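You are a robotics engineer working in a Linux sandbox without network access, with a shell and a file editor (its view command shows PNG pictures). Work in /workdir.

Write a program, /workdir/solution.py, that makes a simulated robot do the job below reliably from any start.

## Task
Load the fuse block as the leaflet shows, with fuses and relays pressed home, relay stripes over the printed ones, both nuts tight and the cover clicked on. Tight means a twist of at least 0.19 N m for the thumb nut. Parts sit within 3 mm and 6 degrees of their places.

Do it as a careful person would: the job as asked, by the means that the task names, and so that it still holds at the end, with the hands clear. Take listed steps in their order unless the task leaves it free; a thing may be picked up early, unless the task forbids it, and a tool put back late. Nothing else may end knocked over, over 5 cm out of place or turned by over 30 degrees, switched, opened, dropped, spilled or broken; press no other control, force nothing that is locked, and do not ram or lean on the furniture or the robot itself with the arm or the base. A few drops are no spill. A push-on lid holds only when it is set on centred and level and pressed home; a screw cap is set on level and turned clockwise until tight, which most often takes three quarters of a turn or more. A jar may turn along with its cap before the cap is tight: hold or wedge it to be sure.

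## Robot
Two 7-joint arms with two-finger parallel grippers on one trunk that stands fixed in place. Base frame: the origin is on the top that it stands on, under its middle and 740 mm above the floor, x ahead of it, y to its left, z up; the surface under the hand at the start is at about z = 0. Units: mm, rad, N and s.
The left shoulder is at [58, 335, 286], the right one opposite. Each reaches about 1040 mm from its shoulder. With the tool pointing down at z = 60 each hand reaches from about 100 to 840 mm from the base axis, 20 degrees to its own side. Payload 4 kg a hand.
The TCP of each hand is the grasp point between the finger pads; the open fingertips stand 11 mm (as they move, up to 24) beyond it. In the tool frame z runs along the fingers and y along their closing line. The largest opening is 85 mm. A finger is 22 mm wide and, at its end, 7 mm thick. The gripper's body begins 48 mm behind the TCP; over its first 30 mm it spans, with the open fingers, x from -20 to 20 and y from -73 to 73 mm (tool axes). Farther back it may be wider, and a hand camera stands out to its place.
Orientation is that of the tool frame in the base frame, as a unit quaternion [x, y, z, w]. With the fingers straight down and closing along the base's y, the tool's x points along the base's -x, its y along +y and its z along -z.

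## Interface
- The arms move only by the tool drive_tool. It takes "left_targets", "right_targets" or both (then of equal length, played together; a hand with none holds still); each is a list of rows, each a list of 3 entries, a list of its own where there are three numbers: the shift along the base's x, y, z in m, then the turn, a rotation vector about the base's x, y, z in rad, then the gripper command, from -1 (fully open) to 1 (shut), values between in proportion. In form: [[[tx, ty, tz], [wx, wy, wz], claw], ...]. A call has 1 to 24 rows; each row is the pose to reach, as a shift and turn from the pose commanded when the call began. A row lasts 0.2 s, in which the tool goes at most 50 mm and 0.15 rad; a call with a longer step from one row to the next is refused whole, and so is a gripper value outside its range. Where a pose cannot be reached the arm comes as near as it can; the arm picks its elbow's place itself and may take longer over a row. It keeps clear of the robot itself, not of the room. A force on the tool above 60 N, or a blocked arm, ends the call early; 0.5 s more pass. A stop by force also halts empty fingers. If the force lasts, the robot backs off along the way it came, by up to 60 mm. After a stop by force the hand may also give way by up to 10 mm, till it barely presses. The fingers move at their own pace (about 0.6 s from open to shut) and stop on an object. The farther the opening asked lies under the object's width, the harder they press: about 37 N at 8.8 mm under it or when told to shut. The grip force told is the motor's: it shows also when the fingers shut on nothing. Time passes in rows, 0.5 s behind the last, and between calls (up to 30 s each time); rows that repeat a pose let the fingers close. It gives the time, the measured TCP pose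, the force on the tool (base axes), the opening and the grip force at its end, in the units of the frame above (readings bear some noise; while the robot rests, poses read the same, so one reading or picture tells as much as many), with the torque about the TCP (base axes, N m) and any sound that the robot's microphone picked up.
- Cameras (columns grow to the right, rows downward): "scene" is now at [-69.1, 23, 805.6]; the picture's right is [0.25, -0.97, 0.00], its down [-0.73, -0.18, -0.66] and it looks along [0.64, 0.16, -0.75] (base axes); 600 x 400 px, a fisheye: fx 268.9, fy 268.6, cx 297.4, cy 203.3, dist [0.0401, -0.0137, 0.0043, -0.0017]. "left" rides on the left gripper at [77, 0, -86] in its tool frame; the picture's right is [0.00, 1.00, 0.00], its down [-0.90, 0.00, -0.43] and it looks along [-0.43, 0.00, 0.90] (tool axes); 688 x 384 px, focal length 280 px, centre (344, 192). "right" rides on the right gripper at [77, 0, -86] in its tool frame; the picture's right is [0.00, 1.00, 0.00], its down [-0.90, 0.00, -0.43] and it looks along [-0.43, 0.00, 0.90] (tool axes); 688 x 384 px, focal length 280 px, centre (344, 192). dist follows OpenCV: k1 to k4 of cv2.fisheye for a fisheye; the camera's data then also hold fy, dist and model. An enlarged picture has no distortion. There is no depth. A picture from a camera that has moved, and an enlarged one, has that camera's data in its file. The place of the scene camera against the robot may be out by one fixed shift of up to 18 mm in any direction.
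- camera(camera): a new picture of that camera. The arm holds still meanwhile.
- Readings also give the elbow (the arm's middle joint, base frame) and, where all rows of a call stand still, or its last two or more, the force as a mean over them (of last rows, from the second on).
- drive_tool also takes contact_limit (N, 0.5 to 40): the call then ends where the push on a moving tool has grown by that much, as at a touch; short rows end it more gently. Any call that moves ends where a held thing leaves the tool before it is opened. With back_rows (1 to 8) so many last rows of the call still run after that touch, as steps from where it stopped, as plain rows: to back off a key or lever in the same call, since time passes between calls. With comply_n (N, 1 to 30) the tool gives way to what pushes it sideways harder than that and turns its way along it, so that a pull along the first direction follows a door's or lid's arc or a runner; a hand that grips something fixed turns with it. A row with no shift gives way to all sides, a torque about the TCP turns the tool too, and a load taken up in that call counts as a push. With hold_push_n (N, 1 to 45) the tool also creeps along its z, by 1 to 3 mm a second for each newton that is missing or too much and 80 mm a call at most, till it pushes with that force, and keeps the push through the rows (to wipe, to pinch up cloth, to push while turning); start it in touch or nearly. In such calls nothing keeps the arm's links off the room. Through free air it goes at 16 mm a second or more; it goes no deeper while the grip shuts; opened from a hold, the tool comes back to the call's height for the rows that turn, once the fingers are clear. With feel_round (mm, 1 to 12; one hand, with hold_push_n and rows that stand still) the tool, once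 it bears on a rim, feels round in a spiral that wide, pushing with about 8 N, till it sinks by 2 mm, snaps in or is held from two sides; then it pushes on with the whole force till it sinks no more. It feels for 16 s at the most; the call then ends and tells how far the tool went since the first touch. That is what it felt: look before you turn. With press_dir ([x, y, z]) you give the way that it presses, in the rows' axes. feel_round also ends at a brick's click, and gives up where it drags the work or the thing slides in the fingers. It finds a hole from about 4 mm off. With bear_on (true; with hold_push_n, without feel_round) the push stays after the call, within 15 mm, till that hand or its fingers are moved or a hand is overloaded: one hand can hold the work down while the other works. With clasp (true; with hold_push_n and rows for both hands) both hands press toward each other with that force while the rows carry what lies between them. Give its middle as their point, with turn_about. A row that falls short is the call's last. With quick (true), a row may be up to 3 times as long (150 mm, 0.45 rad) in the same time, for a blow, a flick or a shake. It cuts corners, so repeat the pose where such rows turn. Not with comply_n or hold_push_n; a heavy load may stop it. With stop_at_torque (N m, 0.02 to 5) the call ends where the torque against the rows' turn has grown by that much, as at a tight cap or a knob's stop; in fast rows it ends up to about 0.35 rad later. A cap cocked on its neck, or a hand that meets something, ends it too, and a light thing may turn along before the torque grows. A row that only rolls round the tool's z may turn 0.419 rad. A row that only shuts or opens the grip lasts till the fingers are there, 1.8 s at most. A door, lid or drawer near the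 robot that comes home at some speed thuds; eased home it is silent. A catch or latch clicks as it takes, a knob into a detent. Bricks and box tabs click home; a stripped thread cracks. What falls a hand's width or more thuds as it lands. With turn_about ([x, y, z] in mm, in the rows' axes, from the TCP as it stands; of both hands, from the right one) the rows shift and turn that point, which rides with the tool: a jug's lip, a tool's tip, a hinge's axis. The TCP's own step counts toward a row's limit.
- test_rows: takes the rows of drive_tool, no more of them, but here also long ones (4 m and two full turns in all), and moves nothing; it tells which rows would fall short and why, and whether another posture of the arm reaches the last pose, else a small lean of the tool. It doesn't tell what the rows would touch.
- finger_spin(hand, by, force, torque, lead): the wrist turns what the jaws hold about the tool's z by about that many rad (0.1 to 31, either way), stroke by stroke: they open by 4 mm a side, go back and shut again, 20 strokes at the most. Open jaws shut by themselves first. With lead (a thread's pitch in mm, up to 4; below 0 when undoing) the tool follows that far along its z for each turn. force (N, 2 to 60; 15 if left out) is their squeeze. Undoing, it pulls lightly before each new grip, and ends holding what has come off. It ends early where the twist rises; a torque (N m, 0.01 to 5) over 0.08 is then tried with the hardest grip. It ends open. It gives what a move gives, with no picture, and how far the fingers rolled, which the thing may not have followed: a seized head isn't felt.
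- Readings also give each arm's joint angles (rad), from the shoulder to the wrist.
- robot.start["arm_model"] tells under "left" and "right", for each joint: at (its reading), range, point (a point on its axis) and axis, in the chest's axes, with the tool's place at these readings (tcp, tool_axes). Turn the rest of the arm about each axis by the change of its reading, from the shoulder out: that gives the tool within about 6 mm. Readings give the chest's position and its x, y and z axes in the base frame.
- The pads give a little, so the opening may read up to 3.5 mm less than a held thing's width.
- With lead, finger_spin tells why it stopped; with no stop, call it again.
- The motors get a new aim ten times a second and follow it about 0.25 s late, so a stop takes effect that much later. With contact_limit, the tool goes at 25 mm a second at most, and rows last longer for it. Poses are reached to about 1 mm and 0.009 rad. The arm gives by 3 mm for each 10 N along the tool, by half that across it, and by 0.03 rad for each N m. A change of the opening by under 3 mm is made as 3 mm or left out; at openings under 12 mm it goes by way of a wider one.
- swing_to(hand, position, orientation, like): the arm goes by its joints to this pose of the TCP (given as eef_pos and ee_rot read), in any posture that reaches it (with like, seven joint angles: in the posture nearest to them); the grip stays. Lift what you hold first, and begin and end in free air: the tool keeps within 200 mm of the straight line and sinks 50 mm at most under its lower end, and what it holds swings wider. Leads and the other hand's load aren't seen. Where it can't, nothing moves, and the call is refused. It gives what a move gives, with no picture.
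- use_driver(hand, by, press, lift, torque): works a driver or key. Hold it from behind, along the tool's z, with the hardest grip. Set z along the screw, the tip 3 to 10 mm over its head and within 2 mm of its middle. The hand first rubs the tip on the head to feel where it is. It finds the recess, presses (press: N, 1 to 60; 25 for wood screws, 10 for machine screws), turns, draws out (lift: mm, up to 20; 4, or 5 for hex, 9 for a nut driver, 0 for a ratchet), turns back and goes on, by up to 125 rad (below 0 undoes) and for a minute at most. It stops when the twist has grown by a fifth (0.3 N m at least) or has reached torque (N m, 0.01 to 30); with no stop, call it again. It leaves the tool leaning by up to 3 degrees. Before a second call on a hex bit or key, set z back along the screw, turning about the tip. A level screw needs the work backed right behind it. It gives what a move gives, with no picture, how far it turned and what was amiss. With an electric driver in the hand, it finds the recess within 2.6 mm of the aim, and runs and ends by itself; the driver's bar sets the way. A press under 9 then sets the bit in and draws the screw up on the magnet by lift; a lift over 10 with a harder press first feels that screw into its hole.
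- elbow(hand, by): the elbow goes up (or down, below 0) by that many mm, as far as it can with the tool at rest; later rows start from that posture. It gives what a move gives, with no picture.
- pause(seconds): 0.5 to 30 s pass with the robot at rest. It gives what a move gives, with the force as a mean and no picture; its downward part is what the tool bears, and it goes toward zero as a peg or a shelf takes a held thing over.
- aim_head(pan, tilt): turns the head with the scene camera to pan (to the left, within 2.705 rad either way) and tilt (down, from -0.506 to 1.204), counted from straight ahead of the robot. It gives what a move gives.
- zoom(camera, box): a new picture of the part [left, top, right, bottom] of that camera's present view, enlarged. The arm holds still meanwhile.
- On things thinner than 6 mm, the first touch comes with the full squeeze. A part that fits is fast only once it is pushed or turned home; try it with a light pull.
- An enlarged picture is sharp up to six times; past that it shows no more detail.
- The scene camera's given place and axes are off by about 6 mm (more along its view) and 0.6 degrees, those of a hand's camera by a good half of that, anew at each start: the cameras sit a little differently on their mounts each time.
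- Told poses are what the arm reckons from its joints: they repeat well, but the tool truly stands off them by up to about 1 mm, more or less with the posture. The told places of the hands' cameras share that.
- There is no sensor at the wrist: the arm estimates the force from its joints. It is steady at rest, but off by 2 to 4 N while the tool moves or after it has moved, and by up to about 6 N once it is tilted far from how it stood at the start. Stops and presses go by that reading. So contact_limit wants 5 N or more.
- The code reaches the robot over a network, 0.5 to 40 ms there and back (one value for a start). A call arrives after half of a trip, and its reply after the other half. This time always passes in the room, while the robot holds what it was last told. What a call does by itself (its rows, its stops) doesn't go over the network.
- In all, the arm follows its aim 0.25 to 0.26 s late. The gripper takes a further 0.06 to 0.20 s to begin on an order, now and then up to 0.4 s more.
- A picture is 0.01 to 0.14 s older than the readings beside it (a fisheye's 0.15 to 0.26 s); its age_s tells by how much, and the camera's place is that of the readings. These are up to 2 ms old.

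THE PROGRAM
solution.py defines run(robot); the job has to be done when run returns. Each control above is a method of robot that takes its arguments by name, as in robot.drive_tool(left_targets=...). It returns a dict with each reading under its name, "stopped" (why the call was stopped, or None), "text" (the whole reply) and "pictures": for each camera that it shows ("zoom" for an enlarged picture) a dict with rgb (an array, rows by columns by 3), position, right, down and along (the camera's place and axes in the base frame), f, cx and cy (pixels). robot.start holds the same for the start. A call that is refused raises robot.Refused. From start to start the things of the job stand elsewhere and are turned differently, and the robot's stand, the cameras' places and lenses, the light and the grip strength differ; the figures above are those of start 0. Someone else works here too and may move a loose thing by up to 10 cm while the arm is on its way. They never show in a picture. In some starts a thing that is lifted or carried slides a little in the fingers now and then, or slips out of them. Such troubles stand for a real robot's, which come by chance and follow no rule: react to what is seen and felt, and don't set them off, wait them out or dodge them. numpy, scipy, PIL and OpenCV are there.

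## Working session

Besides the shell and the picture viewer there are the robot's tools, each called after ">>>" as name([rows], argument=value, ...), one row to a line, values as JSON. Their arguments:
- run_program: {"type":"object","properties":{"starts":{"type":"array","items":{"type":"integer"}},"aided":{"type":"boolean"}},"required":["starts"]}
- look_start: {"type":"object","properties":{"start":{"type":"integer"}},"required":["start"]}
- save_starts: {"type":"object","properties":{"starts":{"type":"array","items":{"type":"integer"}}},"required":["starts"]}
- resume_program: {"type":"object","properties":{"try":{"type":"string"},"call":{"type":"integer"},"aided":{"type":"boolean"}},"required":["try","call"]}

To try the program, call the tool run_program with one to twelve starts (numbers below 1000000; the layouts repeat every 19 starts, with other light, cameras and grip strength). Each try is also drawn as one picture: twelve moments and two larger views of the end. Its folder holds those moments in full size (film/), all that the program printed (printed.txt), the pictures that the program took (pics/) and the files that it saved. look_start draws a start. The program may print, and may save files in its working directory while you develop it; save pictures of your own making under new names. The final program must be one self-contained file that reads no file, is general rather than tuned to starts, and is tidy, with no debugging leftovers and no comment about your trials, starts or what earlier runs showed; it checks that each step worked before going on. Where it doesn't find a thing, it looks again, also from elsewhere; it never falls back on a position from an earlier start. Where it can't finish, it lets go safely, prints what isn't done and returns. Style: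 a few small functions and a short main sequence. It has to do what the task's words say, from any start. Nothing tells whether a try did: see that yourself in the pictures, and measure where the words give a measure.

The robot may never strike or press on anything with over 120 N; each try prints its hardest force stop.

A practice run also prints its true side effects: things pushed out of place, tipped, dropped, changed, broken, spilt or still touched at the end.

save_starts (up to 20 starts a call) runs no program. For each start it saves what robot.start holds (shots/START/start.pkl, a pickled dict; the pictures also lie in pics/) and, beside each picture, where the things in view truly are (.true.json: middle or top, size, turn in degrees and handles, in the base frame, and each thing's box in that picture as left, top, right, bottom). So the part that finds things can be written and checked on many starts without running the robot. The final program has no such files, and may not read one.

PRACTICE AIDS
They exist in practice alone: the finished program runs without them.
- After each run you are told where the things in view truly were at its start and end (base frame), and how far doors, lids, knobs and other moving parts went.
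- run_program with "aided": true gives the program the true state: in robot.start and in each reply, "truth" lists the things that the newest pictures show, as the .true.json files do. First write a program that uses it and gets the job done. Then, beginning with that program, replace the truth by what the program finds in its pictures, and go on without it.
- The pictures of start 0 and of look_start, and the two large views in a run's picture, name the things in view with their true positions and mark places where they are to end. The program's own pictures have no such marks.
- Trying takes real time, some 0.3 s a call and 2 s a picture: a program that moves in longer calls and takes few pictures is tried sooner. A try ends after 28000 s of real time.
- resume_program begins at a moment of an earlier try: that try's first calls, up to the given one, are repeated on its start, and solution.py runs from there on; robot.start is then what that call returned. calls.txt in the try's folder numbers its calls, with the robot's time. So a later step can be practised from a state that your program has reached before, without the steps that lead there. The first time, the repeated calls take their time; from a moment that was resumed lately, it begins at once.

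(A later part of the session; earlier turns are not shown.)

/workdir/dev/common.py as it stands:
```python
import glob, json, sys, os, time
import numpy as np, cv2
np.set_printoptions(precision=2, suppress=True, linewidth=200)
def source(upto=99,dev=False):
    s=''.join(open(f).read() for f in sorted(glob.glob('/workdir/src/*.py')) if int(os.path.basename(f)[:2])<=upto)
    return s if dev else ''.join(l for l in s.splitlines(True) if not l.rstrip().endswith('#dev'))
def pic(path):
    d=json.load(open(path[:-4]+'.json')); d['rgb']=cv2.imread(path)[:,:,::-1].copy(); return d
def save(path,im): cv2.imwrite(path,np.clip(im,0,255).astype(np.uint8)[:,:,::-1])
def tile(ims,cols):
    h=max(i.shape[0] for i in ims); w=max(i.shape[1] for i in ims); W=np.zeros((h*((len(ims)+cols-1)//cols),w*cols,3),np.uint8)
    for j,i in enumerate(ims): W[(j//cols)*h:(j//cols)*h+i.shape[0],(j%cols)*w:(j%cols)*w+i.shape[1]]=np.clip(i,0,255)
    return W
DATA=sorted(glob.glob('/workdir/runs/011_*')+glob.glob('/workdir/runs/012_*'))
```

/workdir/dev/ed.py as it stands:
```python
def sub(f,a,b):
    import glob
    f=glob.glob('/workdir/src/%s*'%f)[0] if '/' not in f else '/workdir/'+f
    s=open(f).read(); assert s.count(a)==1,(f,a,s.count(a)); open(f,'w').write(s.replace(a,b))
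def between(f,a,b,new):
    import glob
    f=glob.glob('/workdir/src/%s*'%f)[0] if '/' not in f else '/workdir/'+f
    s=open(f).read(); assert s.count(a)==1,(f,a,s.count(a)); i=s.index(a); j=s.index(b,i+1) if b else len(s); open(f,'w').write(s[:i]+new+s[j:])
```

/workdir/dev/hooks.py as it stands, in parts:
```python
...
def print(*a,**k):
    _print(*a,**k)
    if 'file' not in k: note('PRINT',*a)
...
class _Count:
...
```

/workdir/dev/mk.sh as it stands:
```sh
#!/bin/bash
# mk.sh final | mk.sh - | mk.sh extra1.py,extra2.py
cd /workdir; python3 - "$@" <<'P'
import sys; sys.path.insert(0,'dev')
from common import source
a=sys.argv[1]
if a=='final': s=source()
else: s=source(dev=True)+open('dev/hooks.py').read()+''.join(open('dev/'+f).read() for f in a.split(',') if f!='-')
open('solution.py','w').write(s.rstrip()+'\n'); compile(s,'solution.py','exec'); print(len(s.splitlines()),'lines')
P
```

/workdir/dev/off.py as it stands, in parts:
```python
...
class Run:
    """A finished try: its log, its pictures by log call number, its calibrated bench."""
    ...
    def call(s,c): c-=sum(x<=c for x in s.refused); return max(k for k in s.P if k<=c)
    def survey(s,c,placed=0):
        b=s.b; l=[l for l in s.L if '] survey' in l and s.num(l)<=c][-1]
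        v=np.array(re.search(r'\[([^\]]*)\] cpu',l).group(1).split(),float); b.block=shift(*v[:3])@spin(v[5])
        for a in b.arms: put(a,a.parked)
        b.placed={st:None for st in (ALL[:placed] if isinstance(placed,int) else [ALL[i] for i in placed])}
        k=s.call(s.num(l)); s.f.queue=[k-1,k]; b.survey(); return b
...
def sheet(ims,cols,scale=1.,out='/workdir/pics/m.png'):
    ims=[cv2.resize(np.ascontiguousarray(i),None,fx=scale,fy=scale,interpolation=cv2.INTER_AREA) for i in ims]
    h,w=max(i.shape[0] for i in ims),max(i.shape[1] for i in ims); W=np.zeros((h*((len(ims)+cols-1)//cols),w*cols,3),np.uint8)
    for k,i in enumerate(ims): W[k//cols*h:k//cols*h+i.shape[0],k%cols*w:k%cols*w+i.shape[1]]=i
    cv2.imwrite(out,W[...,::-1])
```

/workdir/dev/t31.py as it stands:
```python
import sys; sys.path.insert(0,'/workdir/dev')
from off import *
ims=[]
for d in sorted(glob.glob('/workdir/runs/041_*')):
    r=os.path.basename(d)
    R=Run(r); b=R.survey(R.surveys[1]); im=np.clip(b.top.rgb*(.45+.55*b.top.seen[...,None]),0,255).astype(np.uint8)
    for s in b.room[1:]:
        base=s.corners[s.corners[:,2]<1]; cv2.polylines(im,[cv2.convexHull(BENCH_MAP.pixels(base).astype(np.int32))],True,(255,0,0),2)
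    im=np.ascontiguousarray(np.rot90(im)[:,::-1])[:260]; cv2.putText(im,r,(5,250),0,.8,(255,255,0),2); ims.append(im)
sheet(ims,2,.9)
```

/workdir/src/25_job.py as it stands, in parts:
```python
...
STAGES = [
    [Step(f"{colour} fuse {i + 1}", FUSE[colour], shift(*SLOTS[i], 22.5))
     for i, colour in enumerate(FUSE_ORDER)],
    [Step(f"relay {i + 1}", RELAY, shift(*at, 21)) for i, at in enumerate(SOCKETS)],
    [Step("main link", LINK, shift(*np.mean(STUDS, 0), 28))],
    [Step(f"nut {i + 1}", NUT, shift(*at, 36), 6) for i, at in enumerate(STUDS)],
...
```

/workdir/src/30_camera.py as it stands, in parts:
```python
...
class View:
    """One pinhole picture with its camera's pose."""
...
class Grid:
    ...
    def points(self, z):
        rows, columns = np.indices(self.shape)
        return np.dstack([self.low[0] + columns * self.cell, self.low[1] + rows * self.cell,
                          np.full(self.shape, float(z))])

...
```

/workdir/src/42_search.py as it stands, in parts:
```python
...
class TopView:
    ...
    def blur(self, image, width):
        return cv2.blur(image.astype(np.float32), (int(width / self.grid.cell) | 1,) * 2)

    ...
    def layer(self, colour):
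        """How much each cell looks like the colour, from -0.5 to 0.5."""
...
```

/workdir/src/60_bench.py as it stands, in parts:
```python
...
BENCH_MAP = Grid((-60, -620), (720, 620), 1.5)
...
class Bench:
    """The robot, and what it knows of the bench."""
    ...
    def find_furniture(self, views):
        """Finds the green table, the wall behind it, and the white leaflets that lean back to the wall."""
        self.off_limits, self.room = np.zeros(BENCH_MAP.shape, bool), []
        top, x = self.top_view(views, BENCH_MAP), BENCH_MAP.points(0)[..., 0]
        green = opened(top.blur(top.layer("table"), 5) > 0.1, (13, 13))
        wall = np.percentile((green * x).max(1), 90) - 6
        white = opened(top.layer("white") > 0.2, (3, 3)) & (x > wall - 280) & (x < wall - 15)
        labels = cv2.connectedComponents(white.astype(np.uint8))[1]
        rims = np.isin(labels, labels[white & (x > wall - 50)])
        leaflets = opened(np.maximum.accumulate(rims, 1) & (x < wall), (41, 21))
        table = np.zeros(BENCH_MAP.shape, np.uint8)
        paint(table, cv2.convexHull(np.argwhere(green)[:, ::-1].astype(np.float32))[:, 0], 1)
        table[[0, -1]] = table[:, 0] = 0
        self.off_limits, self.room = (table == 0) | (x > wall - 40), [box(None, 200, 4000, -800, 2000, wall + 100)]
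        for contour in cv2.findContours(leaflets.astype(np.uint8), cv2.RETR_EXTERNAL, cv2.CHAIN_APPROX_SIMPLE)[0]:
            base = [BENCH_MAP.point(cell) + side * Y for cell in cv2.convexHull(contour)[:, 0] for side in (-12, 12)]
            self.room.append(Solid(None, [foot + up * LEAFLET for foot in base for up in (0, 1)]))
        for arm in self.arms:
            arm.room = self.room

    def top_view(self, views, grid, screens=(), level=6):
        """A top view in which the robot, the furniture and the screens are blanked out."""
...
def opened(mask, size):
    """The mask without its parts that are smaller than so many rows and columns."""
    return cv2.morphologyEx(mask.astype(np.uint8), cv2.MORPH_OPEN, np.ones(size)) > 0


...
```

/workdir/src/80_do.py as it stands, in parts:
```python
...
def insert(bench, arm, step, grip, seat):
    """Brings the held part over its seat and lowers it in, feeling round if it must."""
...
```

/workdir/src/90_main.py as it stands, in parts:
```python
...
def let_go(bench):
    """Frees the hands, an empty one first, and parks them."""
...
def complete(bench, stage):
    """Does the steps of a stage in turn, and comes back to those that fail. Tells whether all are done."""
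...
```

View /workdir/pics/m.png

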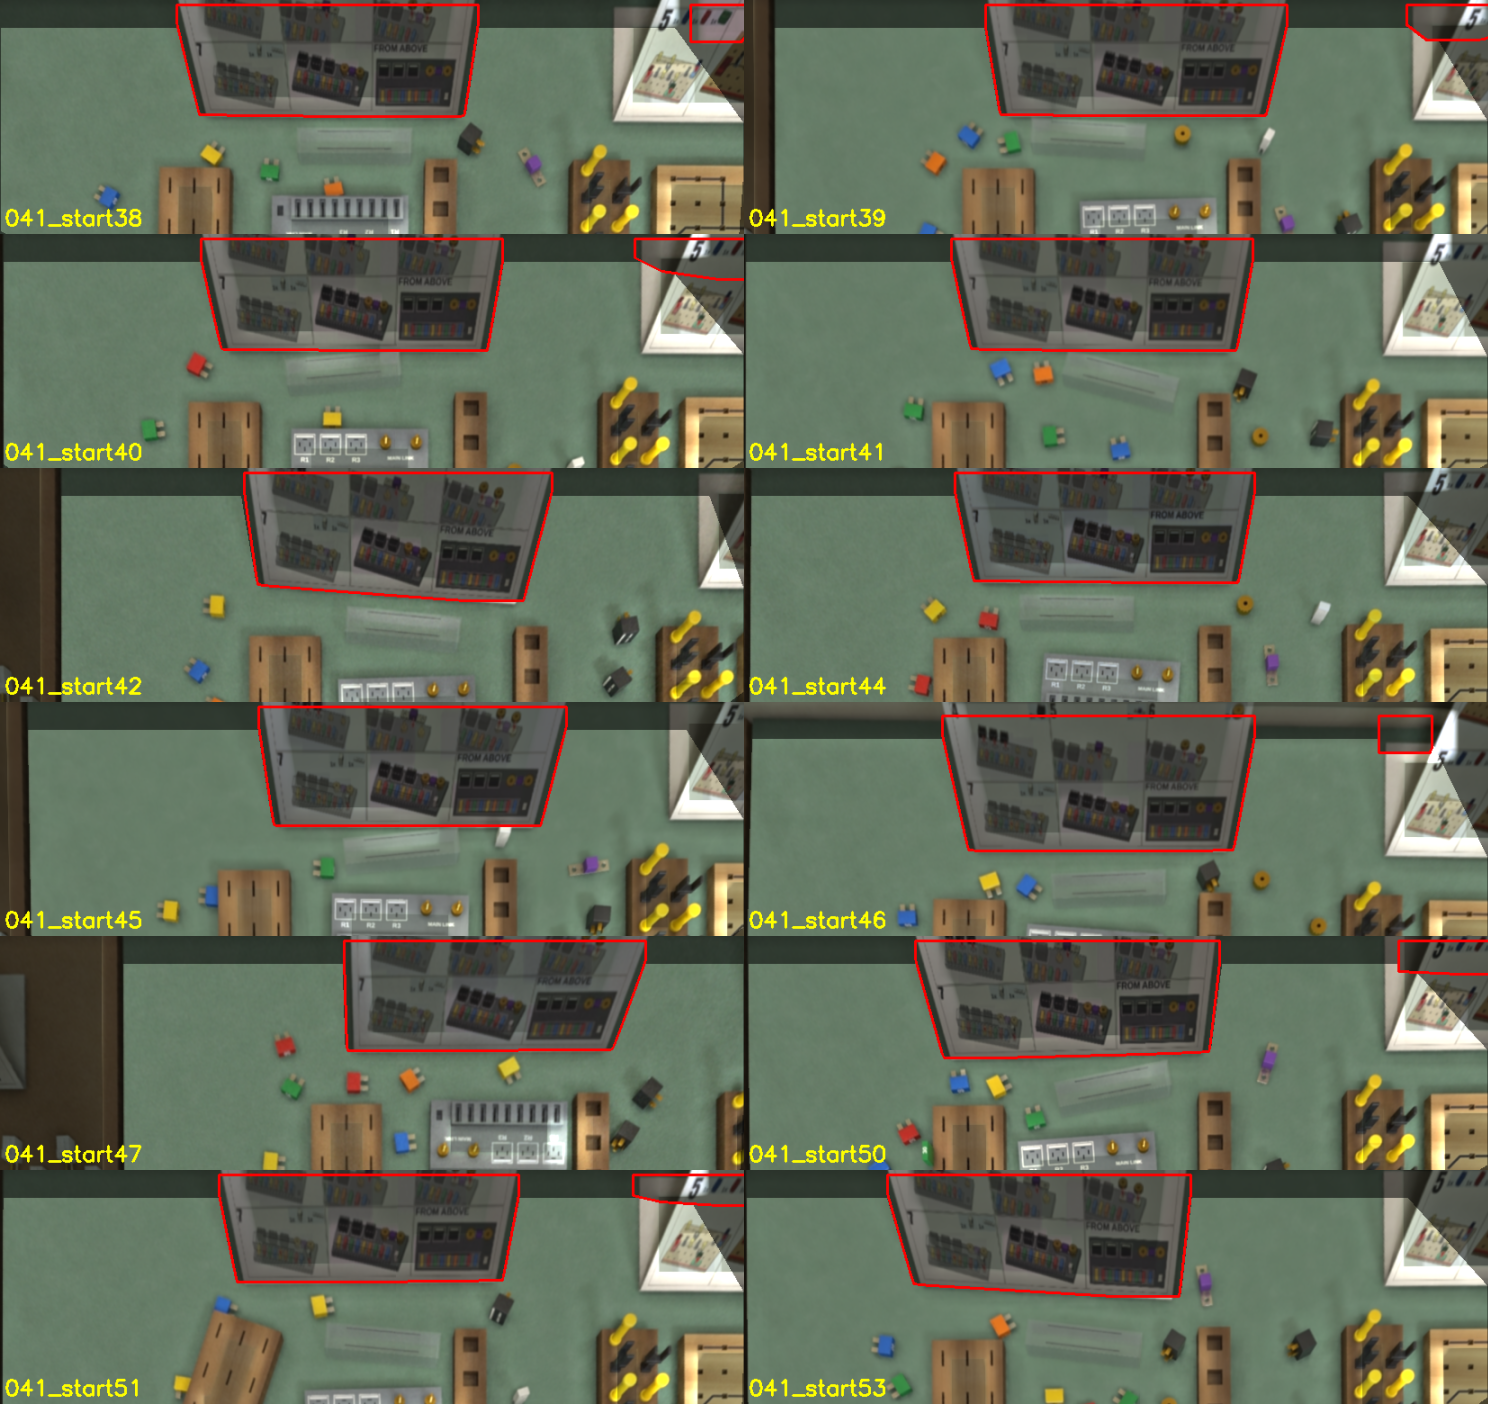

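```bash
cd /workdir; PYTHONPATH=dev python3 - <<'E'
from ed import *
sub('60','''opened(top.layer("white") > 0.2, (3, 3)) & (x > wall - 280)''','''(top.blur(top.layer("white"), 4) > 0) & (x > wall - 280)''')
E
sed -i 's/sheet(ims,2,.9)/sheet(ims,3,.62)/' dev/t31.py; python3 dev/t31.py >/dev/null
```

```text
(no output)
```

View /workdir/pics/m.png

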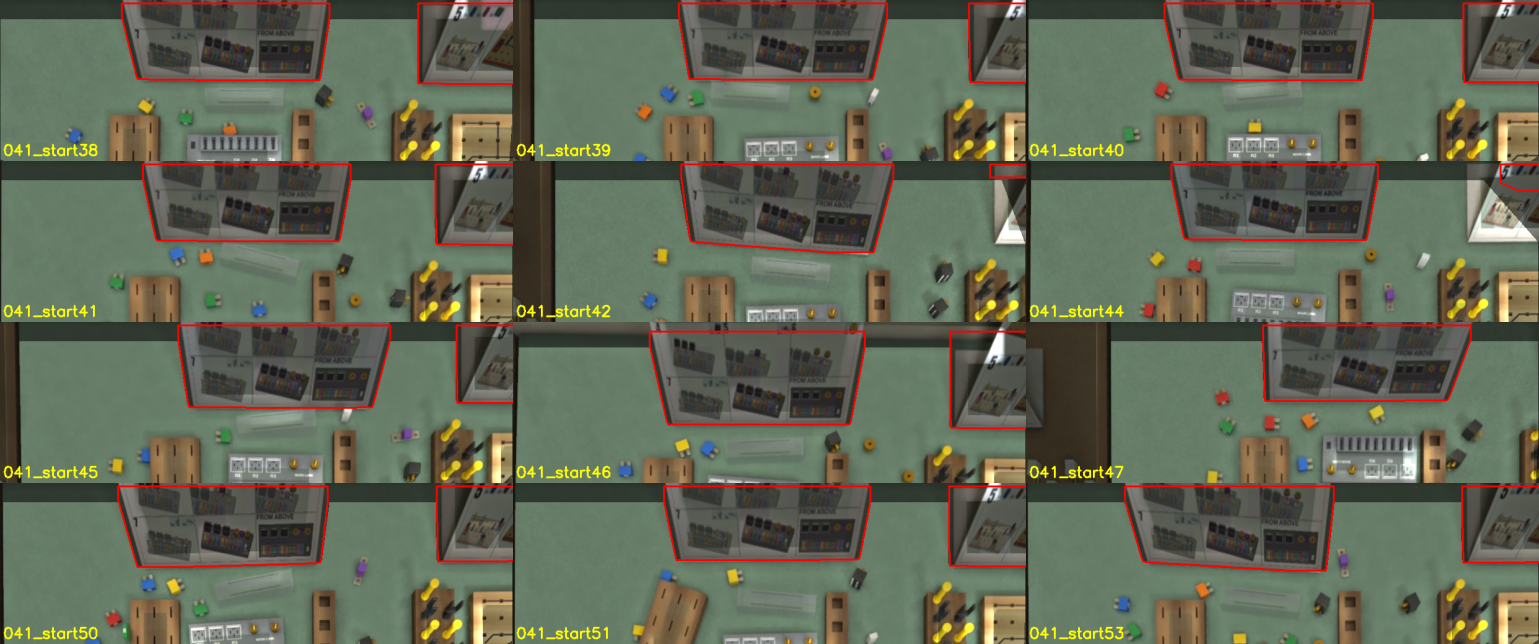

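```bash
cd /workdir; cat > dev/t32.py <<'E'
import sys; sys.path.insert(0,'/workdir/dev')
from off import *
ims=[]
for r in ('041_start42','041_start44'):
    R=Run(r); b=R.b; k=R.call(R.surveys[1]); ps=[pic(R.P[k-1]),pic(R.P[k])]
    views=[View({**e,'position':np.array(e['position'])+b.offset},b.gains) for e in ps]
    b.off_limits[:]=False; b.room=[]; top=b.top_view(views,BENCH_MAP); x=BENCH_MAP.points(0)[...,0]
    green = opened(top.blur(top.layer("table"), 5) > 0.1, (13, 13)); wall = np.percentile((green * x).max(1), 90) - 6
    white = (top.blur(top.layer("white"), 4) > 0) & (x > wall - 280) & (x < wall - 15)
    labels = cv2.connectedComponents(white.astype(np.uint8))[1]
    rims = np.isin(labels, labels[white & (x > wall - 50)])
    f=lambda im:np.ascontiguousarray(np.rot90(np.clip(im,0,255).astype(np.uint8))[:,::-1])[:200,600:]
    ims+=[f(top.rgb),f(np.dstack([white*255,green*200,rims*255]))]; print(wall)
sheet(ims,4,1.8)
E
python3 dev/t32.py | tail -3
```

```text
712.5
find 0.86
712.5
```

View /workdir/pics/m.png

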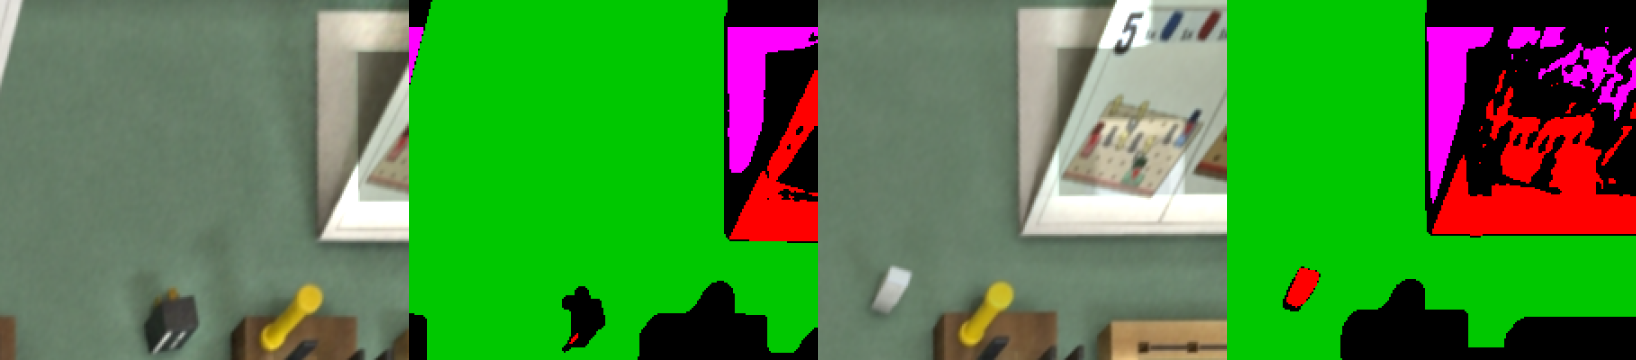

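```bash
cd /workdir; PYTHONPATH=dev python3 - <<'E'
from ed import *
sub('60','''        labels = cv2.connectedComponents(white.astype(np.uint8))[1]
        rims = np.isin(labels, labels[white & (x > wall - 50)])
''','''        labels = cv2.connectedComponents(cv2.dilate(white.astype(np.uint8), np.ones((13, 13))))[1]
        rims = white & np.isin(labels, labels[white & (x > wall - 50)])
''')
sub('60','''(top.blur(top.layer("white"), 4) > 0) & (x > wall - 280)''','''opened(top.layer("white") > 0.1, (3, 3)) & (x > wall - 280)''')
E
cat > dev/t33.py <<'E'
import sys; sys.path.insert(0,'/workdir/dev')
from off import *
import off
off.note=lambda *a:None
for d in sorted(glob.glob('/workdir/runs/041_*'))+sorted(glob.glob('/workdir/runs/040_*')):
    r=os.path.basename(d)
    try: R=Run(r)
    except Exception as e: print(r,'skip',repr(e)[:50]); continue
    out={}
    for c in R.surveys[1::3]:
        b=R.survey(c); key=tuple(tuple((np.round(np.r_[s.corners[:,0].min(),s.corners[:,1].min(),s.corners[:,1].max()]/1)).astype(int)) for s in b.room[1:])
        out.setdefault(len(key),[]).append(np.array(key).ravel())
    print(r,[(k,len(v),np.min(v,0).tolist(),np.ptp(v,axis=0).max()) for k,v in out.items()])
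E
time python3 dev/t33.py
```

```text
041_start38 [(2, 11, [525, -178, 325, 516, -632, -392], np.int64(0))]
041_start39 [(2, 7, [526, -286, 217, 519, -632, -485], np.int64(1))]
041_start40 [(2, 9, [525, -220, 283, 520, -632, -438], np.int64(4))]
041_start41 [(2, 8, [525, -228, 274, 516, -632, -434], np.int64(2))]
041_start42 [(2, 8, [498, -300, 212, 519, -632, -534], np.int64(1))]
041_start44 [(2, 7, [528, -232, 268, 525, -632, -437], np.int64(0))]
041_start45 [(2, 8, [513, -324, 188, 524, -632, -486], np.int64(1))]
041_start46 [(2, 11, [471, -234, 276, 462, -632, -438], np.int64(13))]
041_start47 [(1, 12, [459, -510, -5], np.int64(84))]
041_start50 [(2, 9, [516, -173, 334, 530, -632, -438], np.int64(1))]
041_start51 [(2, 8, [532, -245, 254, 518, -632, -436], np.int64(0))]
041_start53 [(2, 7, [508, -125, 380, 528, -632, -437], np.int64(4))]
040_start29 skip AssertionError((1, 28))
real	1m35.354s
user	2m5.914s
sys	0m7.029s
```

```bash
cd /workdir; cat dev/t17.py | head -30; time python3 dev/t17.py 2>&1 | tail -25
```

```text
from off import *
import json
class F2:
    class Refused(Exception): pass
    def __init__(s,l): s.start=pickle.load(open('/workdir/shots/%d/start.pkl'%l,'rb'))
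    def aim_head(s,**k): pass
    def camera(s,**k): return {'pictures':{'scene':s.start['pictures']['scene']}}
for l in range(19):
    f=F2(l); b=Bench(f)
    for a in b.arms: put(a,a.parked)
    t=[x for fn in glob.glob('/workdir/shots/%d/pics/*.true.json'%l)+glob.glob('/workdir/shots/%d/*.true.json'%l) for x in (lambda d:d if isinstance(d,list) else d.get('things',[]))(json.load(open(fn))) if x['name']=='fuse block']
    if not t: print(l,'no truth'); continue
    t=t[0]; out=[]
    for dyaw in (0,-10,10):
      b.block=shift(*t['centre'][:2])@spin(t['yaw']+dyaw)
      for st in STAGES[3]:
        t0=time.time()
        try:
            arm,flip,hold=teamwork(b,st); z=(inverse(b.block)@hold)[:3,2]
            out.append('%s%+d/%d/%d'%(arm.name[0],flip,round(np.degrees(np.arccos(-z[2]))),round(np.degrees(bearing(z)))))
        except Trouble: out.append('NONE')
    print(l,t['centre'][:2],t['yaw'],*out,round(time.time()-t0,2))
0 [329.0, 52.0] 91.0 l-1/30/0 l-1/30/0 l-1/30/40 l-1/30/40 l-1/30/0 l-1/30/0 0.01
1 [323.0, -55.0] -88.0 r-1/30/0 r-1/30/0 r-1/30/0 r-1/30/0 r-1/30/0 r-1/30/0 0.01
2 [330.0, 20.0] -90.0 r-1/30/0 r-1/30/0 r-1/30/0 r-1/30/0 r-1/30/0 r-1/30/0 0.01
3 [250.0, -9.0] 88.0 l-1/30/40 l-1/30/40 l+1/15/40 l-1/15/40 l-1/30/40 l-1/30/40 0.01
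4 [306.0, -58.0] -88.0 r-1/30/0 r-1/30/0 r-1/30/0 r-1/30/0 r-1/30/0 r-1/30/0 0.02
5 [337.0, -53.0] 90.0 l-1/30/40 l-1/30/40 l-1/30/40 l-1/30/40 l-1/30/0 l-1/30/0 0.01
6 [339.0, 10.0] -94.0 r-1/30/0 r-1/30/0 r-1/30/0 r-1/30/0 r-1/30/0 r-1/30/0 0.01
7 [333.0, -46.0] -91.0 r-1/30/0 r-1/30/0 r-1/30/0 r-1/30/0 r-1/30/0 r-1/30/0 0.02
8 [277.0, 38.0] -94.0 r-1/30/0 r-1/30/0 r-1/30/0 r-1/30/0 r-1/30/-40 r-1/30/-40 0.01
9 [378.0, -208.0] 89.0 l-1/30/0 l-1/30/0 l-1/30/0 l-1/30/0 l-1/30/0 l-1/30/0 0.01
10 [330.0, 120.0] -90.0 r-1/30/0 r-1/30/0 r-1/30/0 r-1/30/0 r-1/30/0 r-1/30/0 0.01
11 [346.0, -49.0] -90.0 r-1/30/0 r-1/30/0 r-1/30/0 r-1/30/0 r-1/30/0 r-1/30/0 0.02
12 [320.0, 46.0] -86.0 r-1/30/0 r-1/30/0 r-1/30/0 r-1/30/0 r-1/30/-40 r-1/30/-40 0.01
13 [291.0, -4.0] -88.0 r-1/30/0 r-1/30/0 r-1/30/0 r-1/30/0 r-1/30/-40 r-1/30/-40 0.01
14 [338.0, 3.0] -91.0 r-1/30/0 r-1/30/0 r-1/30/0 r-1/30/0 r-1/30/0 r-1/30/0 0.01
15 [198.0, 11.0] -90.0 r-1/30/-40 r-1/30/-40 r-1/30/-40 r-1/30/-40 r+1/15/-40 r-1/15/-40 0.02
16 [345.0, 6.0] -92.0 r-1/30/0 r-1/30/0 r-1/30/0 r-1/30/0 r-1/30/0 r-1/30/0 0.01
17 [323.0, 141.0] -91.0 r-1/30/0 r-1/30/0 r-1/30/0 r-1/30/0 r-1/30/0 r-1/30/0 0.01
18 [295.0, -49.0] -92.0 r-1/30/0 r-1/30/0 r-1/30/0 r-1/30/0 r-1/30/0 r-1/30/0 0.01
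real	0m2.532s
user	0m2.637s
sys	0m0.048s
```

```bash
cd /workdir; cat dev/t19.py | head -40; cat dev/y7.py; cat dev/res.py; ls runs | tail -20
```

```text
# are all parts among the head's spots?
import sys; sys.path.insert(0,'/workdir/dev')
import col, off
from col import *
KINDS={**{c+' fuse':k for c,k in FUSE.items()},'relay':RELAY,'main fuse link':LINK,'thumb nut':NUT,'fuse puller':PULLER}
off.note=lambda *a:None
for r in RUNS[2:]:
    f,b=first_survey(r); T=truth(f.layout); out=[]
    for name in sorted({t['name'] for t in T}):
        kind=KINDS.get(name) or (COVER if 'cover' in name else None)
        if kind is None: continue
        S=spots(kind,b.top); ts=[np.array(t['centre'])*(1,1,0) for t in T if t['name']==name]
        ranks=[next((i for i,s in enumerate(S) if length(s-t)<25),None) for t in ts]
        if None in ranks or max(ranks)>=len(ts): out.append('%s %s%s'%(name,ranks,[t[:2].tolist() for t,k in zip(ts,ranks) if k is None] or ''))
    print(r,len([t for t in T if t['name'] in KINDS]),*out)
def run(robot):
    R=_resume(robot); b=Bench(R); arm=min(b.arms,key=lambda a:a.opening); arm.width=18
    global note
    note=lambda *a:_print(*a)
    press(arm,24,(0,1.5,-1.5,-3,0,3,0)); print('end',arm.reading('ft_force'))
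# python3 dev/res.py layout extra.py : solution for resume_program, with the start's arm model embedded
import sys,pickle,subprocess,numpy as np
s=pickle.load(open('/workdir/shots/%s/start.pkl'%sys.argv[1],'rb'))
def plain(x): return {k:plain(v) for k,v in x.items()} if isinstance(x,dict) else np.asarray(x).tolist()
d={k:plain(s[k]) for k in('arm_model','chest position','chest axes')}
open('/workdir/dev/_emb.py','w').write('''
_EMB=%r
def _resume(robot):
    robot.start.update(_EMB); g=np.full((20,20,3),(103,125,104),np.uint8); robot.start['pictures']={n:{'rgb':g} for n in('left','right','scene')}
    return _Count(robot)
'''%d)
subprocess.run(['/workdir/dev/mk.sh','_emb.py,'+sys.argv[2]])
033_start37
034_start29
035_start29
036_start24
037_start31
038_start33
039_start33
040_start29
041_start38
041_start39
041_start40
041_start41
041_start42
041_start44
041_start45
041_start46
041_start47
041_start50
041_start51
041_start53
```

```bash
cd /workdir; cat dev/mk.sh; cat dev/hooks.py 2>/dev/null | head -80; ls dev
```

```text
#!/bin/bash
# mk.sh final | mk.sh - | mk.sh extra1.py,extra2.py
cd /workdir; python3 - "$@" <<'P'
import sys; sys.path.insert(0,'dev')
from common import source
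a=sys.argv[1]
if a=='final': s=source()
else: s=source(dev=True)+open('dev/hooks.py').read()+''.join(open('dev/'+f).read() for f in a.split(',') if f!='-')
open('solution.py','w').write(s.rstrip()+'\n'); compile(s,'solution.py','exec'); print(len(s.splitlines()),'lines')
P

# ---- development hooks
import time as _time
np.set_printoptions(precision=2, suppress=True, linewidth=250)
_S={'n':0,'calls':0,'truth':None,'t':0,'k':0}
_LOG=open('log.txt','w')
def note(*a):
    print('[%d|%.0f]'%(_S['calls'],_S['t']),*[round(x,2) if isinstance(x,float) else x for x in a],file=_LOG,flush=True)
_print=print
def print(*a,**k):
    _print(*a,**k)
    if 'file' not in k: note('PRINT',*a)
def note_call(arm,control,reply):
    _S['t']=reply.get('time_s',_S['t'])
    if 'truth' in reply: _S['truth']=reply['truth']
    extra=[l for l in reply['text'].splitlines() if not l.split(':')[0].startswith(('left_','right_','chest','head','time_s','truth','left joints','right joints','stops so far'))]
    if control!='zoom' and (reply['stopped'] or any(extra)): note('  call',arm.name,control,' | '.join(extra).replace('the force on the tool changed by as much as was asked; the commanded pose now lies on the row\'s line, as far along as the tool got','CONTACT')[:260])
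def _save(tag,im):
    _S['n']+=1; name='d%03d_%s.jpg'%(_S['n'],tag.replace(' ','')); cv2.imwrite(name,np.clip(im,0,255).astype(np.uint8)[:,:,::-1]); return name[:4]
def _overlay(view,solids,pose,screens=()):
    im=np.clip(view.rgb,0,255).astype(np.uint8)
    try: p,n,o=edge_points(solids,pose,view,screens,1.5)
    except ValueError: return im
    for a in view.project(p): cv2.circle(im,tuple((a*16).astype(int).tolist()),14,(255,0,255),-1,cv2.LINE_AA,4)
    return im
def _short(x):
    return np.append(x[:3,3],np.degrees(rotation_between(np.eye(4),x))).round(1) if getattr(x,'shape',0)==(4,4) else x
def note_fit(tag,kind,pose,view,q,*more,screens=()):
    note(tag,_save(tag,_overlay(view,kind.solids,pose,screens)),'q',float(q),'at',place(pose,kind.middle).round(1),'up',upward(pose),*[_short(m) for m in more])
def note_block(bench,pose,view,q,screens,solids):
    note('block',_save('block',_overlay(view,solids,pose,screens)),'q',float(q),_short(inverse(bench.block)@pose))
def note_survey(bench,views):
    t=bench.top; im=t.rgb*(.35+.65*t.seen[...,None]); note('survey',_save('survey',np.rot90(im)[:,::-1]),_short(bench.block),'cpu',_time.process_time())
def note_plan(step,plan):
    note('PLAN',step.name,plan.arm.name,'w',plan.grip.width,'m',plan.margin,'z',(plan.pose@plan.grip.tool)[:3,2],'landing',None if plan.landing is None else (plan.landing[:3,3].round(),upward(plan.landing)))
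class _Count:
    def __init__(s,r): s._r=r
    def __getattr__(s,k):
        f=getattr(s._r,k)
        if k in('start','Refused'): return f
        def g(**a):
            _S['calls']+=1; return f(**a)
        return g
_run=run
def run(robot): _run(_Count(robot))
_emb.py
base.py
blk.pkl
blk.py
cal.py
col.py
col2.py
collect.py
common.py
cov.pkl
draw.py
e1.py
e2.py
e3.py
e4.py
e5.py
ed.py
fit.py
hooks.py
inhand.py
last.sh
log.py
m.sh
mk.sh
mont.py
off.py
picks.py
plans.py
res.py
sight.py
slips.py
src_b033
src_b041
src_before_ctx
strokes.py
t1.py
t10.py
t11.py
t12.py
t13.py
t14.py
t15.py
t16.py
t17.py
t18.py
t19.py
t2.py
t20.py
t21.py
t22.py
t23.py
t24.py
t25.py
t26.py
t27.py
t28.py
t29.py
t3.py
t30.py
t31.py
t32.py
t33.py
t4.py
t5.py
t6.py
t7.py
t8.py
t9.py
touch.py
x1.py
x2.py
x3.py
x4.py
x5.py
x6.py
x7.py
xb.py
y1.py
y2.py
y3.py
y4.py
y5.py
y6.py
y7.py
```

```bash
cd /workdir; cat > dev/res2.py <<'E'
# python3 dev/res2.py RUN survey_call placed(list or int) steps(list) : solution for resume_program at that survey
import sys; sys.path.insert(0,'/workdir/dev')
import off,subprocess
from off import *
off.note=lambda *a:None
R=Run(sys.argv[1]); c=max(k for k in R.surveys if k<=int(sys.argv[2])); placed=eval(sys.argv[3]); placed=list(range(placed)) if isinstance(placed,int) else list(placed)
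b=R.survey(c,placed)
def plain(x): return {k:plain(v) for k,v in x.items()} if isinstance(x,dict) else np.asarray(x).tolist()
d={k:plain(R.f.start[k]) for k in('arm_model','chest position','chest axes')}
cal=plain(dict(gains=b.gains,offset=b.offset,block=b.block,arms={a.name:dict(gains=a.gains,correction=a.correction) for a in b.arms}))
open('/workdir/dev/_emb.py','w').write('''
_EMB=%r
_CAL=%r
def run(robot):
    robot.start.update(_EMB); g=np.full((20,20,3),(103,125,104),np.uint8); robot.start['pictures']={n:{'rgb':g} for n in('left','right','scene')}
    b=Bench(_Count(robot)); b.gains,b.offset,b.block=(np.array(_CAL[k]) for k in('gains','offset','block'))
    for a in b.arms: a.gains,a.correction=(np.array(_CAL['arms'][a.name][k]) for k in('gains','correction'))
    ALL=[s for st in STAGES for s in st]; b.seated=[ALL[i] for i in %r]; b.placed={s:None for s in b.seated}
    complete(b,[ALL[i] for i in %s]); let_go(b); print('seated',[s.name for s in b.seated][-6:])
'''%(d,cal,placed,sys.argv[4]))
subprocess.run(['/workdir/dev/mk.sh','_emb.py']); print('resume at call',R.call(c)-2)
E
python3 dev/res2.py 041_start38 579 8 '[8]'; grep -n -A3 -B3 "^ *57[0-9]" runs/041_start38/calls.txt | sed -n 1,16p
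```

```text
1776 lines
resume at call 571
567-567 979.9 s zoom
568-568 981.1 s drive_tool
569-569 983.6 s swing_to
570:570 986.0 s swing_to
571:571 986.7 s drive_tool
572:572 986.7 s zoom
573:573 986.8 s zoom
574:574 992.8 s swing_to
575:575 997.9 s swing_to
576:576 999.0 s drive_tool
577:577 999.1 s zoom
578:578 1000.7 s drive_tool
579:579 1001.6 s drive_tool
580-580 1005.3 s swing_to
581-581 1008.9 s swing_to
582-582 1012.5 s swing_to
```

>>> resume_program(try="041_start38", call=571)

```text
start 38: the program ran to its end; ended at 1172 s after 102 calls; force stops 0; side effects: none; picture: runs/042_start38/film.png
truly, at the start (base frame, mm): fuse block middle [329.0, 52.0, 23.0], turned 91.0 degrees; main fuse link middle [446.0, -266.0, 8.0], turned 30.0 degrees; yellow fuse middle [222.0, -29.0, 5.0], turned 156.0 degrees; red fuse middle [64.0, 109.0, 5.0], turned 162.0 degrees; green fuse middle [186.0, 418.0, 5.0], turned -39.0 degrees; blue fuse middle [389.0, 447.0, 5.0], turned 63.0 degrees; yellow fuse middle [463.0, 266.0, 5.0], turned -34.0 degrees; orange fuse middle [407.0, 66.0, 5.0], turned 13.0 degrees; green fuse middle [438.0, 171.0, 5.0], turned -6.0 degrees; red fuse middle [163.0, 126.0, 5.0], turned -83.0 degrees; blue fuse middle [126.0, 280.0, 5.0], turned 42.0 degrees; relay middle [289.0, -298.0, 14.0], turned -2.0 degrees; relay middle [480.0, -164.0, 14.0], turned -128.0 degrees; relay middle [199.0, 91.0, 14.0], turned -101.0 degrees; thumb nut middle [149.0, -5.0, 7.0], turned 159.0 degrees; thumb nut middle [189.0, 60.0, 7.0], turned -172.0 degrees
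truly, at the end (base frame, mm): fuse block middle [326.0, 52.0, 23.0], turned 90.0 degrees; main fuse link middle [446.0, -266.0, 8.0], turned 30.0 degrees; green fuse middle [357.0, 80.0, 27.0], turned 90.0 degrees; blue fuse middle [357.0, 20.0, 27.0], turned -90.0 degrees; yellow fuse middle [357.0, 40.0, 27.0], turned -90.0 degrees; orange fuse middle [357.0, 60.0, 27.0], turned -90.0 degrees; green fuse middle [357.0, 0.0, 27.0], turned -90.0 degrees; red fuse middle [357.0, 100.0, 27.0], turned 90.0 degrees; blue fuse middle [357.0, 120.0, 27.0], turned -90.0 degrees; relay middle [289.0, -298.0, 14.0], turned -2.0 degrees; relay middle [480.0, -164.0, 14.0], turned -128.0 degrees; relay middle [200.0, 89.0, 14.0], turned -101.0 degrees; thumb nut middle [149.0, -5.0, 7.0], turned 159.0 degrees; thumb nut middle [189.0, 60.0, 7.0], turned -172.0 degrees; fuse cover middle [469.0, 30.0, 15.0], turned 90.0 degrees; harness board middle [337.0, -610.0, 10.0], turned -90.0 degrees
seated ['blue fuse 4', 'yellow fuse 5', 'orange fuse 6', 'green fuse 7', 'red fuse 8', 'blue fuse 9']
```

```bash
cd /workdir; cut -c1-220 runs/042_start38/log.txt | head -50
```

```text
[4|0] find 0.77
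[4|0] survey d001 [327.2  51.9   0.    0.    0.   89.3] cpu 1.65
[4|0] spots 456@135,286
[8|997] examine d002 q 0.95 at [131.8 283.9   4.6] up [1. 0. 0.] 307.81 0.5116582 0
[8|997] PLAN blue fuse 9 left w 0 m 0 z [-0.57  0.   -0.82] landing (array([180., 297.,   5.]), array([1., 0., 0.]))
[15|1010] pick d003 q 0.87 at [131.2 283.4   4.4] up [1. 0. 0.] 1 [ 1. -0. -0.]
[18|1014] drag [136.1 283.1  34.6] [ 3.2  0.5 10.8]
[19|1018] dragged [189.  303.4  34.6] [-5.1 -0.4 10.1]
[25|1025] find 0.77
[25|1025] survey d004 [327.2  51.9   0.    0.    0.   89.3] cpu 3.48
[25|1025] spots 458@187,304
[28|1033] examine d005 q 0.87 at [183.5 302.7   4.6] up [1. 0. 0.] 490.31 0.8917899 0
[28|1033] PLAN blue fuse 9 right w 34.3 m 6 z [-0.17  0.19 -0.97] landing (array([170., 209.,   5.]), array([1., 0., 0.]))
[34|1051] pick d006 q 0.83 at [183.1 304.    4.5] up [1. 0. 0.] 1 [ 1.  0. -0.]
[49|1078] find 0.77
[49|1078] survey d007 [327.1  51.9   0.    0.    0.   89.3] cpu 5.32
[49|1078] spots 488@172,223
[53|1086] examine d008 q 0.98 at [170.3 221.3   4.6] up [1. 0. 0.] 441.1 0.8142952 0
[53|1086] PLAN blue fuse 9 right w 30.0 m 6 z [-0. -0. -1.] landing None
[56|1101] pick d009 q 0.9 at [170.3 221.7   4.8] up [1. 0. 0.] 1 [ 1. -0. -0.]
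[69|1123] in hand d010 q 0.77 at [291.2 437.9 134.4] up [1. 0. 0.] [-2.   0.9 -1.8 -0.1 -2.3 -0. ]
[83|1149] block d011 q 0.88 [-0.8  0.1  0.1  0.1 -0.1  0.8]
[83|1149] in hand d012 q 0.79 at [359.6 118.9  81. ] up [0. 0. 1.] [-0.6 -1.2 -0.3  0.3 -1.1  0.3]
[86|1155]   call left drive_tool stopped in row 14 (left hand): CONTACT
[90|1158] touch 4.63 [0.32 0.06 3.53] [ 1.5  0.3 -1.8]
[93|1161]   call left drive_tool heard: snap
[94|1162] pressed 1 [ 0.56  1.25 -0.25] [ 1.4 -0.3 -0.7]
[97|1164] block d013 q 0.89 [ 0.3  0.3 -0.4  0.3 -0.1  0.2]
[97|1164] seated d014 q 0.85 at [357.5 119.5  32.3] up [0. 0. 1.] [-0.   0.  -0.7 -0.  -0.   0. ]
[102|1172] PRINT seated ['blue fuse 4', 'yellow fuse 5', 'orange fuse 6', 'green fuse 7', 'red fuse 8', 'blue fuse 9']
```

```bash
cd /workdir; python3 dev/res2.py 041_start46 506 6 '[6]'
```

```text
1776 lines
resume at call 500
```

>>> resume_program(try="041_start46", call=500)

```text
start 46: the program ran to its end; ended at 1219 s after 173 calls; force stops 0; side effects: none; picture: runs/043_start46/film.png
truly, at the start (base frame, mm): fuse block middle [277.0, 38.0, 23.0], turned -94.0 degrees; main fuse link middle [69.0, -171.0, 8.0], turned 75.0 degrees; yellow fuse middle [411.0, 210.0, 5.0], turned -159.0 degrees; red fuse middle [109.0, 198.0, 5.0], turned -2.0 degrees; green fuse middle [157.0, 308.0, 5.0], turned 116.0 degrees; blue fuse middle [408.0, 145.0, 5.0], turned -125.0 degrees; yellow fuse middle [224.0, 352.0, 5.0], turned -81.0 degrees; orange fuse middle [36.0, 242.0, 5.0], turned 41.0 degrees; green fuse middle [283.0, 377.0, 5.0], turned -17.0 degrees; red fuse middle [136.0, 130.0, 5.0], turned -47.0 degrees; blue fuse middle [361.0, 349.0, 5.0], turned 3.0 degrees; relay middle [170.0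, 28.0, 14.0], turned -161.0 degrees; relay middle [122.0, -41.0, 14.0], turned -95.0 degrees; relay middle [423.0, -153.0, 14.0], turned -153.0 degrees; thumb nut middle [348.0, -335.0, 7.0], turned 36.0 degrees; thumb nut middle [424.0, -240.0, 7.0], turned 19.0 degrees
truly, at the end (base frame, mm): fuse block middle [274.0, 38.0, 23.0], turned -94.0 degrees; main fuse link middle [69.0, -171.0, 8.0], turned 75.0 degrees; yellow fuse middle [244.0, 52.0, 27.0], turned -94.0 degrees; green fuse middle [241.0, 13.0, 27.0], turned 86.0 degrees; blue fuse middle [408.0, 145.0, 5.0], turned -125.0 degrees; orange fuse middle [243.0, 32.0, 27.0], turned -94.0 degrees; green fuse middle [247.0, 92.0, 27.0], turned -94.0 degrees; red fuse middle [136.0, 130.0, 5.0], turned -47.0 degrees; blue fuse middle [245.0, 72.0, 27.0], turned 86.0 degrees; relay middle [170.0, 28.0, 14.0], turned -161.0 degrees; relay middle [122.0, -41.0, 14.0], turned -95.0 degrees; relay middle [423.0, -153.0, 14.0], turned -153.0 degrees; thumb nut middle [348.0, -335.0, 7.0], turned 36.0 degrees; thumb nut middle [424.0, -240.0, 7.0], turned 19.0 degrees; fuse cover middle [402.0, 13.0, 15.0], turned -87.0 degrees; corner post middle [287.0, -449.0, 37.0], turned -90.0 degrees
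seated ['red fuse 2', 'green fuse 3', 'blue fuse 4', 'yellow fuse 5', 'orange fuse 6', 'green fuse 7']
```

```bash
cd /workdir; grep -v "  call" runs/043_start46/log.txt | cut -c1-190 | head -50; python3 dev/res2.py 041_start50 592 8 '[8]'
```

```text
[4|0] find 0.83
[4|0] survey d001 [276.1  38.2   0.   -0.   -0.  -94.7] cpu 1.63
[4|0] spots 593@165,305
[9|910] examine d002 q 0.95 at [159.9 304.    4.6] up [1. 0. 0.] 235.81 0.3696033 0
[9|910] PLAN green fuse 7 left w 0 m 0 z [-0.57 -0.   -0.82] landing (array([125., 262.,   5.]), array([1., 0., 0.]))
[17|927] pick d003 q 0.69 at [160.2 301.4   4.5] up [1. 0. 0.] 1 [1. 0. 0.]
[20|931] drag [165.5 301.7  34.7] [4.1 0.4 8.5]
[21|935] dragged [134.8 250.4  34.9] [3.3 2.9 8.6]
[27|942] find 0.83
[27|942] survey d004 [276.1  38.2   0.   -0.   -0.  -94.7] cpu 3.64
[27|942] spots 583@133,254
[32|954] examine d005 q 0.88 at [129.1 253.1   4.6] up [1. 0. 0.] 318.93 0.49331796 0
[32|954] PLAN green fuse 7 right w 0 m 0 z [-0.34 -0.   -0.94] landing (array([135., 204.,   5.]), array([1., 0., 0.]))
[35|961] pick d006 q 0.94 at [129.2 253.    4.7] up [1. 0. 0.] 1 [ 1.  0. -0.]
[38|965] drag [131.4 253.5  23.9] [-1.1  1.6  4.3]
[39|969] dragged [140.9 200.3  24.1] [-1.9 10.9 10. ]
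[47|985] find 0.83
[47|985] survey d007 [276.1  38.2   0.   -0.   -0.  -94.7] cpu 5.4
[47|985] spots 606@160,329
[52|998] examine d008 q 0.94 at [156.4 328.2   4.6] up [1. 0. 0.] 491.47 0.76404303 0
[52|998] PLAN green fuse 7 left w 0 m 0 z [-0.57 -0.   -0.82] landing (array([141., 279.,   5.]), array([1., 0., 0.]))
[60|1015] pick d009 q 0.86 at [156.7 325.5   4.6] up [1. 0. 0.] 1 [ 1. -0. -0.]
[63|1019] drag [161.7 325.7  34.8] [ 2.3 -0.2  8.3]
[64|1023] dragged [151.1 267.7  34.8] [ 1.6  3.3 10.1]
[70|1030] find 0.82
[70|1030] survey d010 [276.1  38.2   0.   -0.   -0.  -94.7] cpu 7.38
[70|1030] spots 616@150,271
[75|1041] examine d011 q 0.91 at [145.3 269.9   4.6] up [1. 0. 0.] 131.53 0.20562568 0
[75|1041] PLAN green fuse 7 right w 0 m 0 z [ 0.    0.34 -0.94] landing (array([110., 227.,   5.]), array([1., 0., 0.]))
[79|1047] pick d012 q 0.76 at [145.5 268.4   4.5] up [1. 0. 0.] 1 [ 1.  0. -0.]
[82|1052] drag [145.6 268.1  32.6] [-2.  -1.  10.5]
[83|1056] dragged [117.1 219.1  32.6] [0.7 5.3 9.8]
[91|1068] find 0.83
[91|1068] survey d013 [276.1  38.2   0.   -0.   -0.  -94.7] cpu 9.22
[91|1068] spots 594@120,220
[95|1077] examine d014 q 0.95 at [116.7 219.3   4.6] up [1. 0. 0.] 485.34 0.8600763 0
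[95|1077] PLAN green fuse 7 right w 30.0 m 6 z [-0.12  0.23 -0.97] landing (array([ 69., 100.,   5.]), array([1., 0., 0.]))
[100|1094] pick d015 q 0.91 at [116.5 218.5   4.7] up [1. 0. 0.] 1 [ 1. -0.  0.]
[116|1122] find 0.83
[116|1122] survey d016 [276.1  38.2   0.   -0.   -0.  -94.7] cpu 11.05
[116|1122] spots 448@84,104
[120|1130] examine d017 q 0.95 at [ 81.6 101.6   4.6] up [1. 0. 0.] 192.93 0.35886854 0
[120|1130] PLAN green fuse 7 right w 30.0 m 6 z [-0. -0. -1.] landing None
[124|1135] pick d018 q 0.91 at [ 80.9 102.    4.7] up [1. 0. 0.] 1 [ 1.  0. -0.]
[137|1166] in hand d019 q 0.85 at [261.3 407.  137.3] up [0. 0. 1.] [ 0.3  1.1 -0.2 -0.6  1.7 -0.3]
[152|1193] block d020 q 0.9 [ 1.6 -0.2  0.4  0.1  0.2  0.9]
[152|1193] in hand d021 q 0.8 at [243.3   8.9  80. ] up [0. 0. 1.] [-4.7 -0.6 -0.6 -0.5  2.7 -0.1]
[160|1202] touch 9.74 [ 0.42 -0.59  4.94] [ 0.9 -0.7 -0.2]
[165|1207] pressed 1 [-3.68 -0.83  0.79] [ 3.1 -1.6 -0.5]
[168|1209] block d022 q 0.9 [-0.3 -1.  -0.2  0.2  0.2 -0.3]
1776 lines
resume at call 586
```

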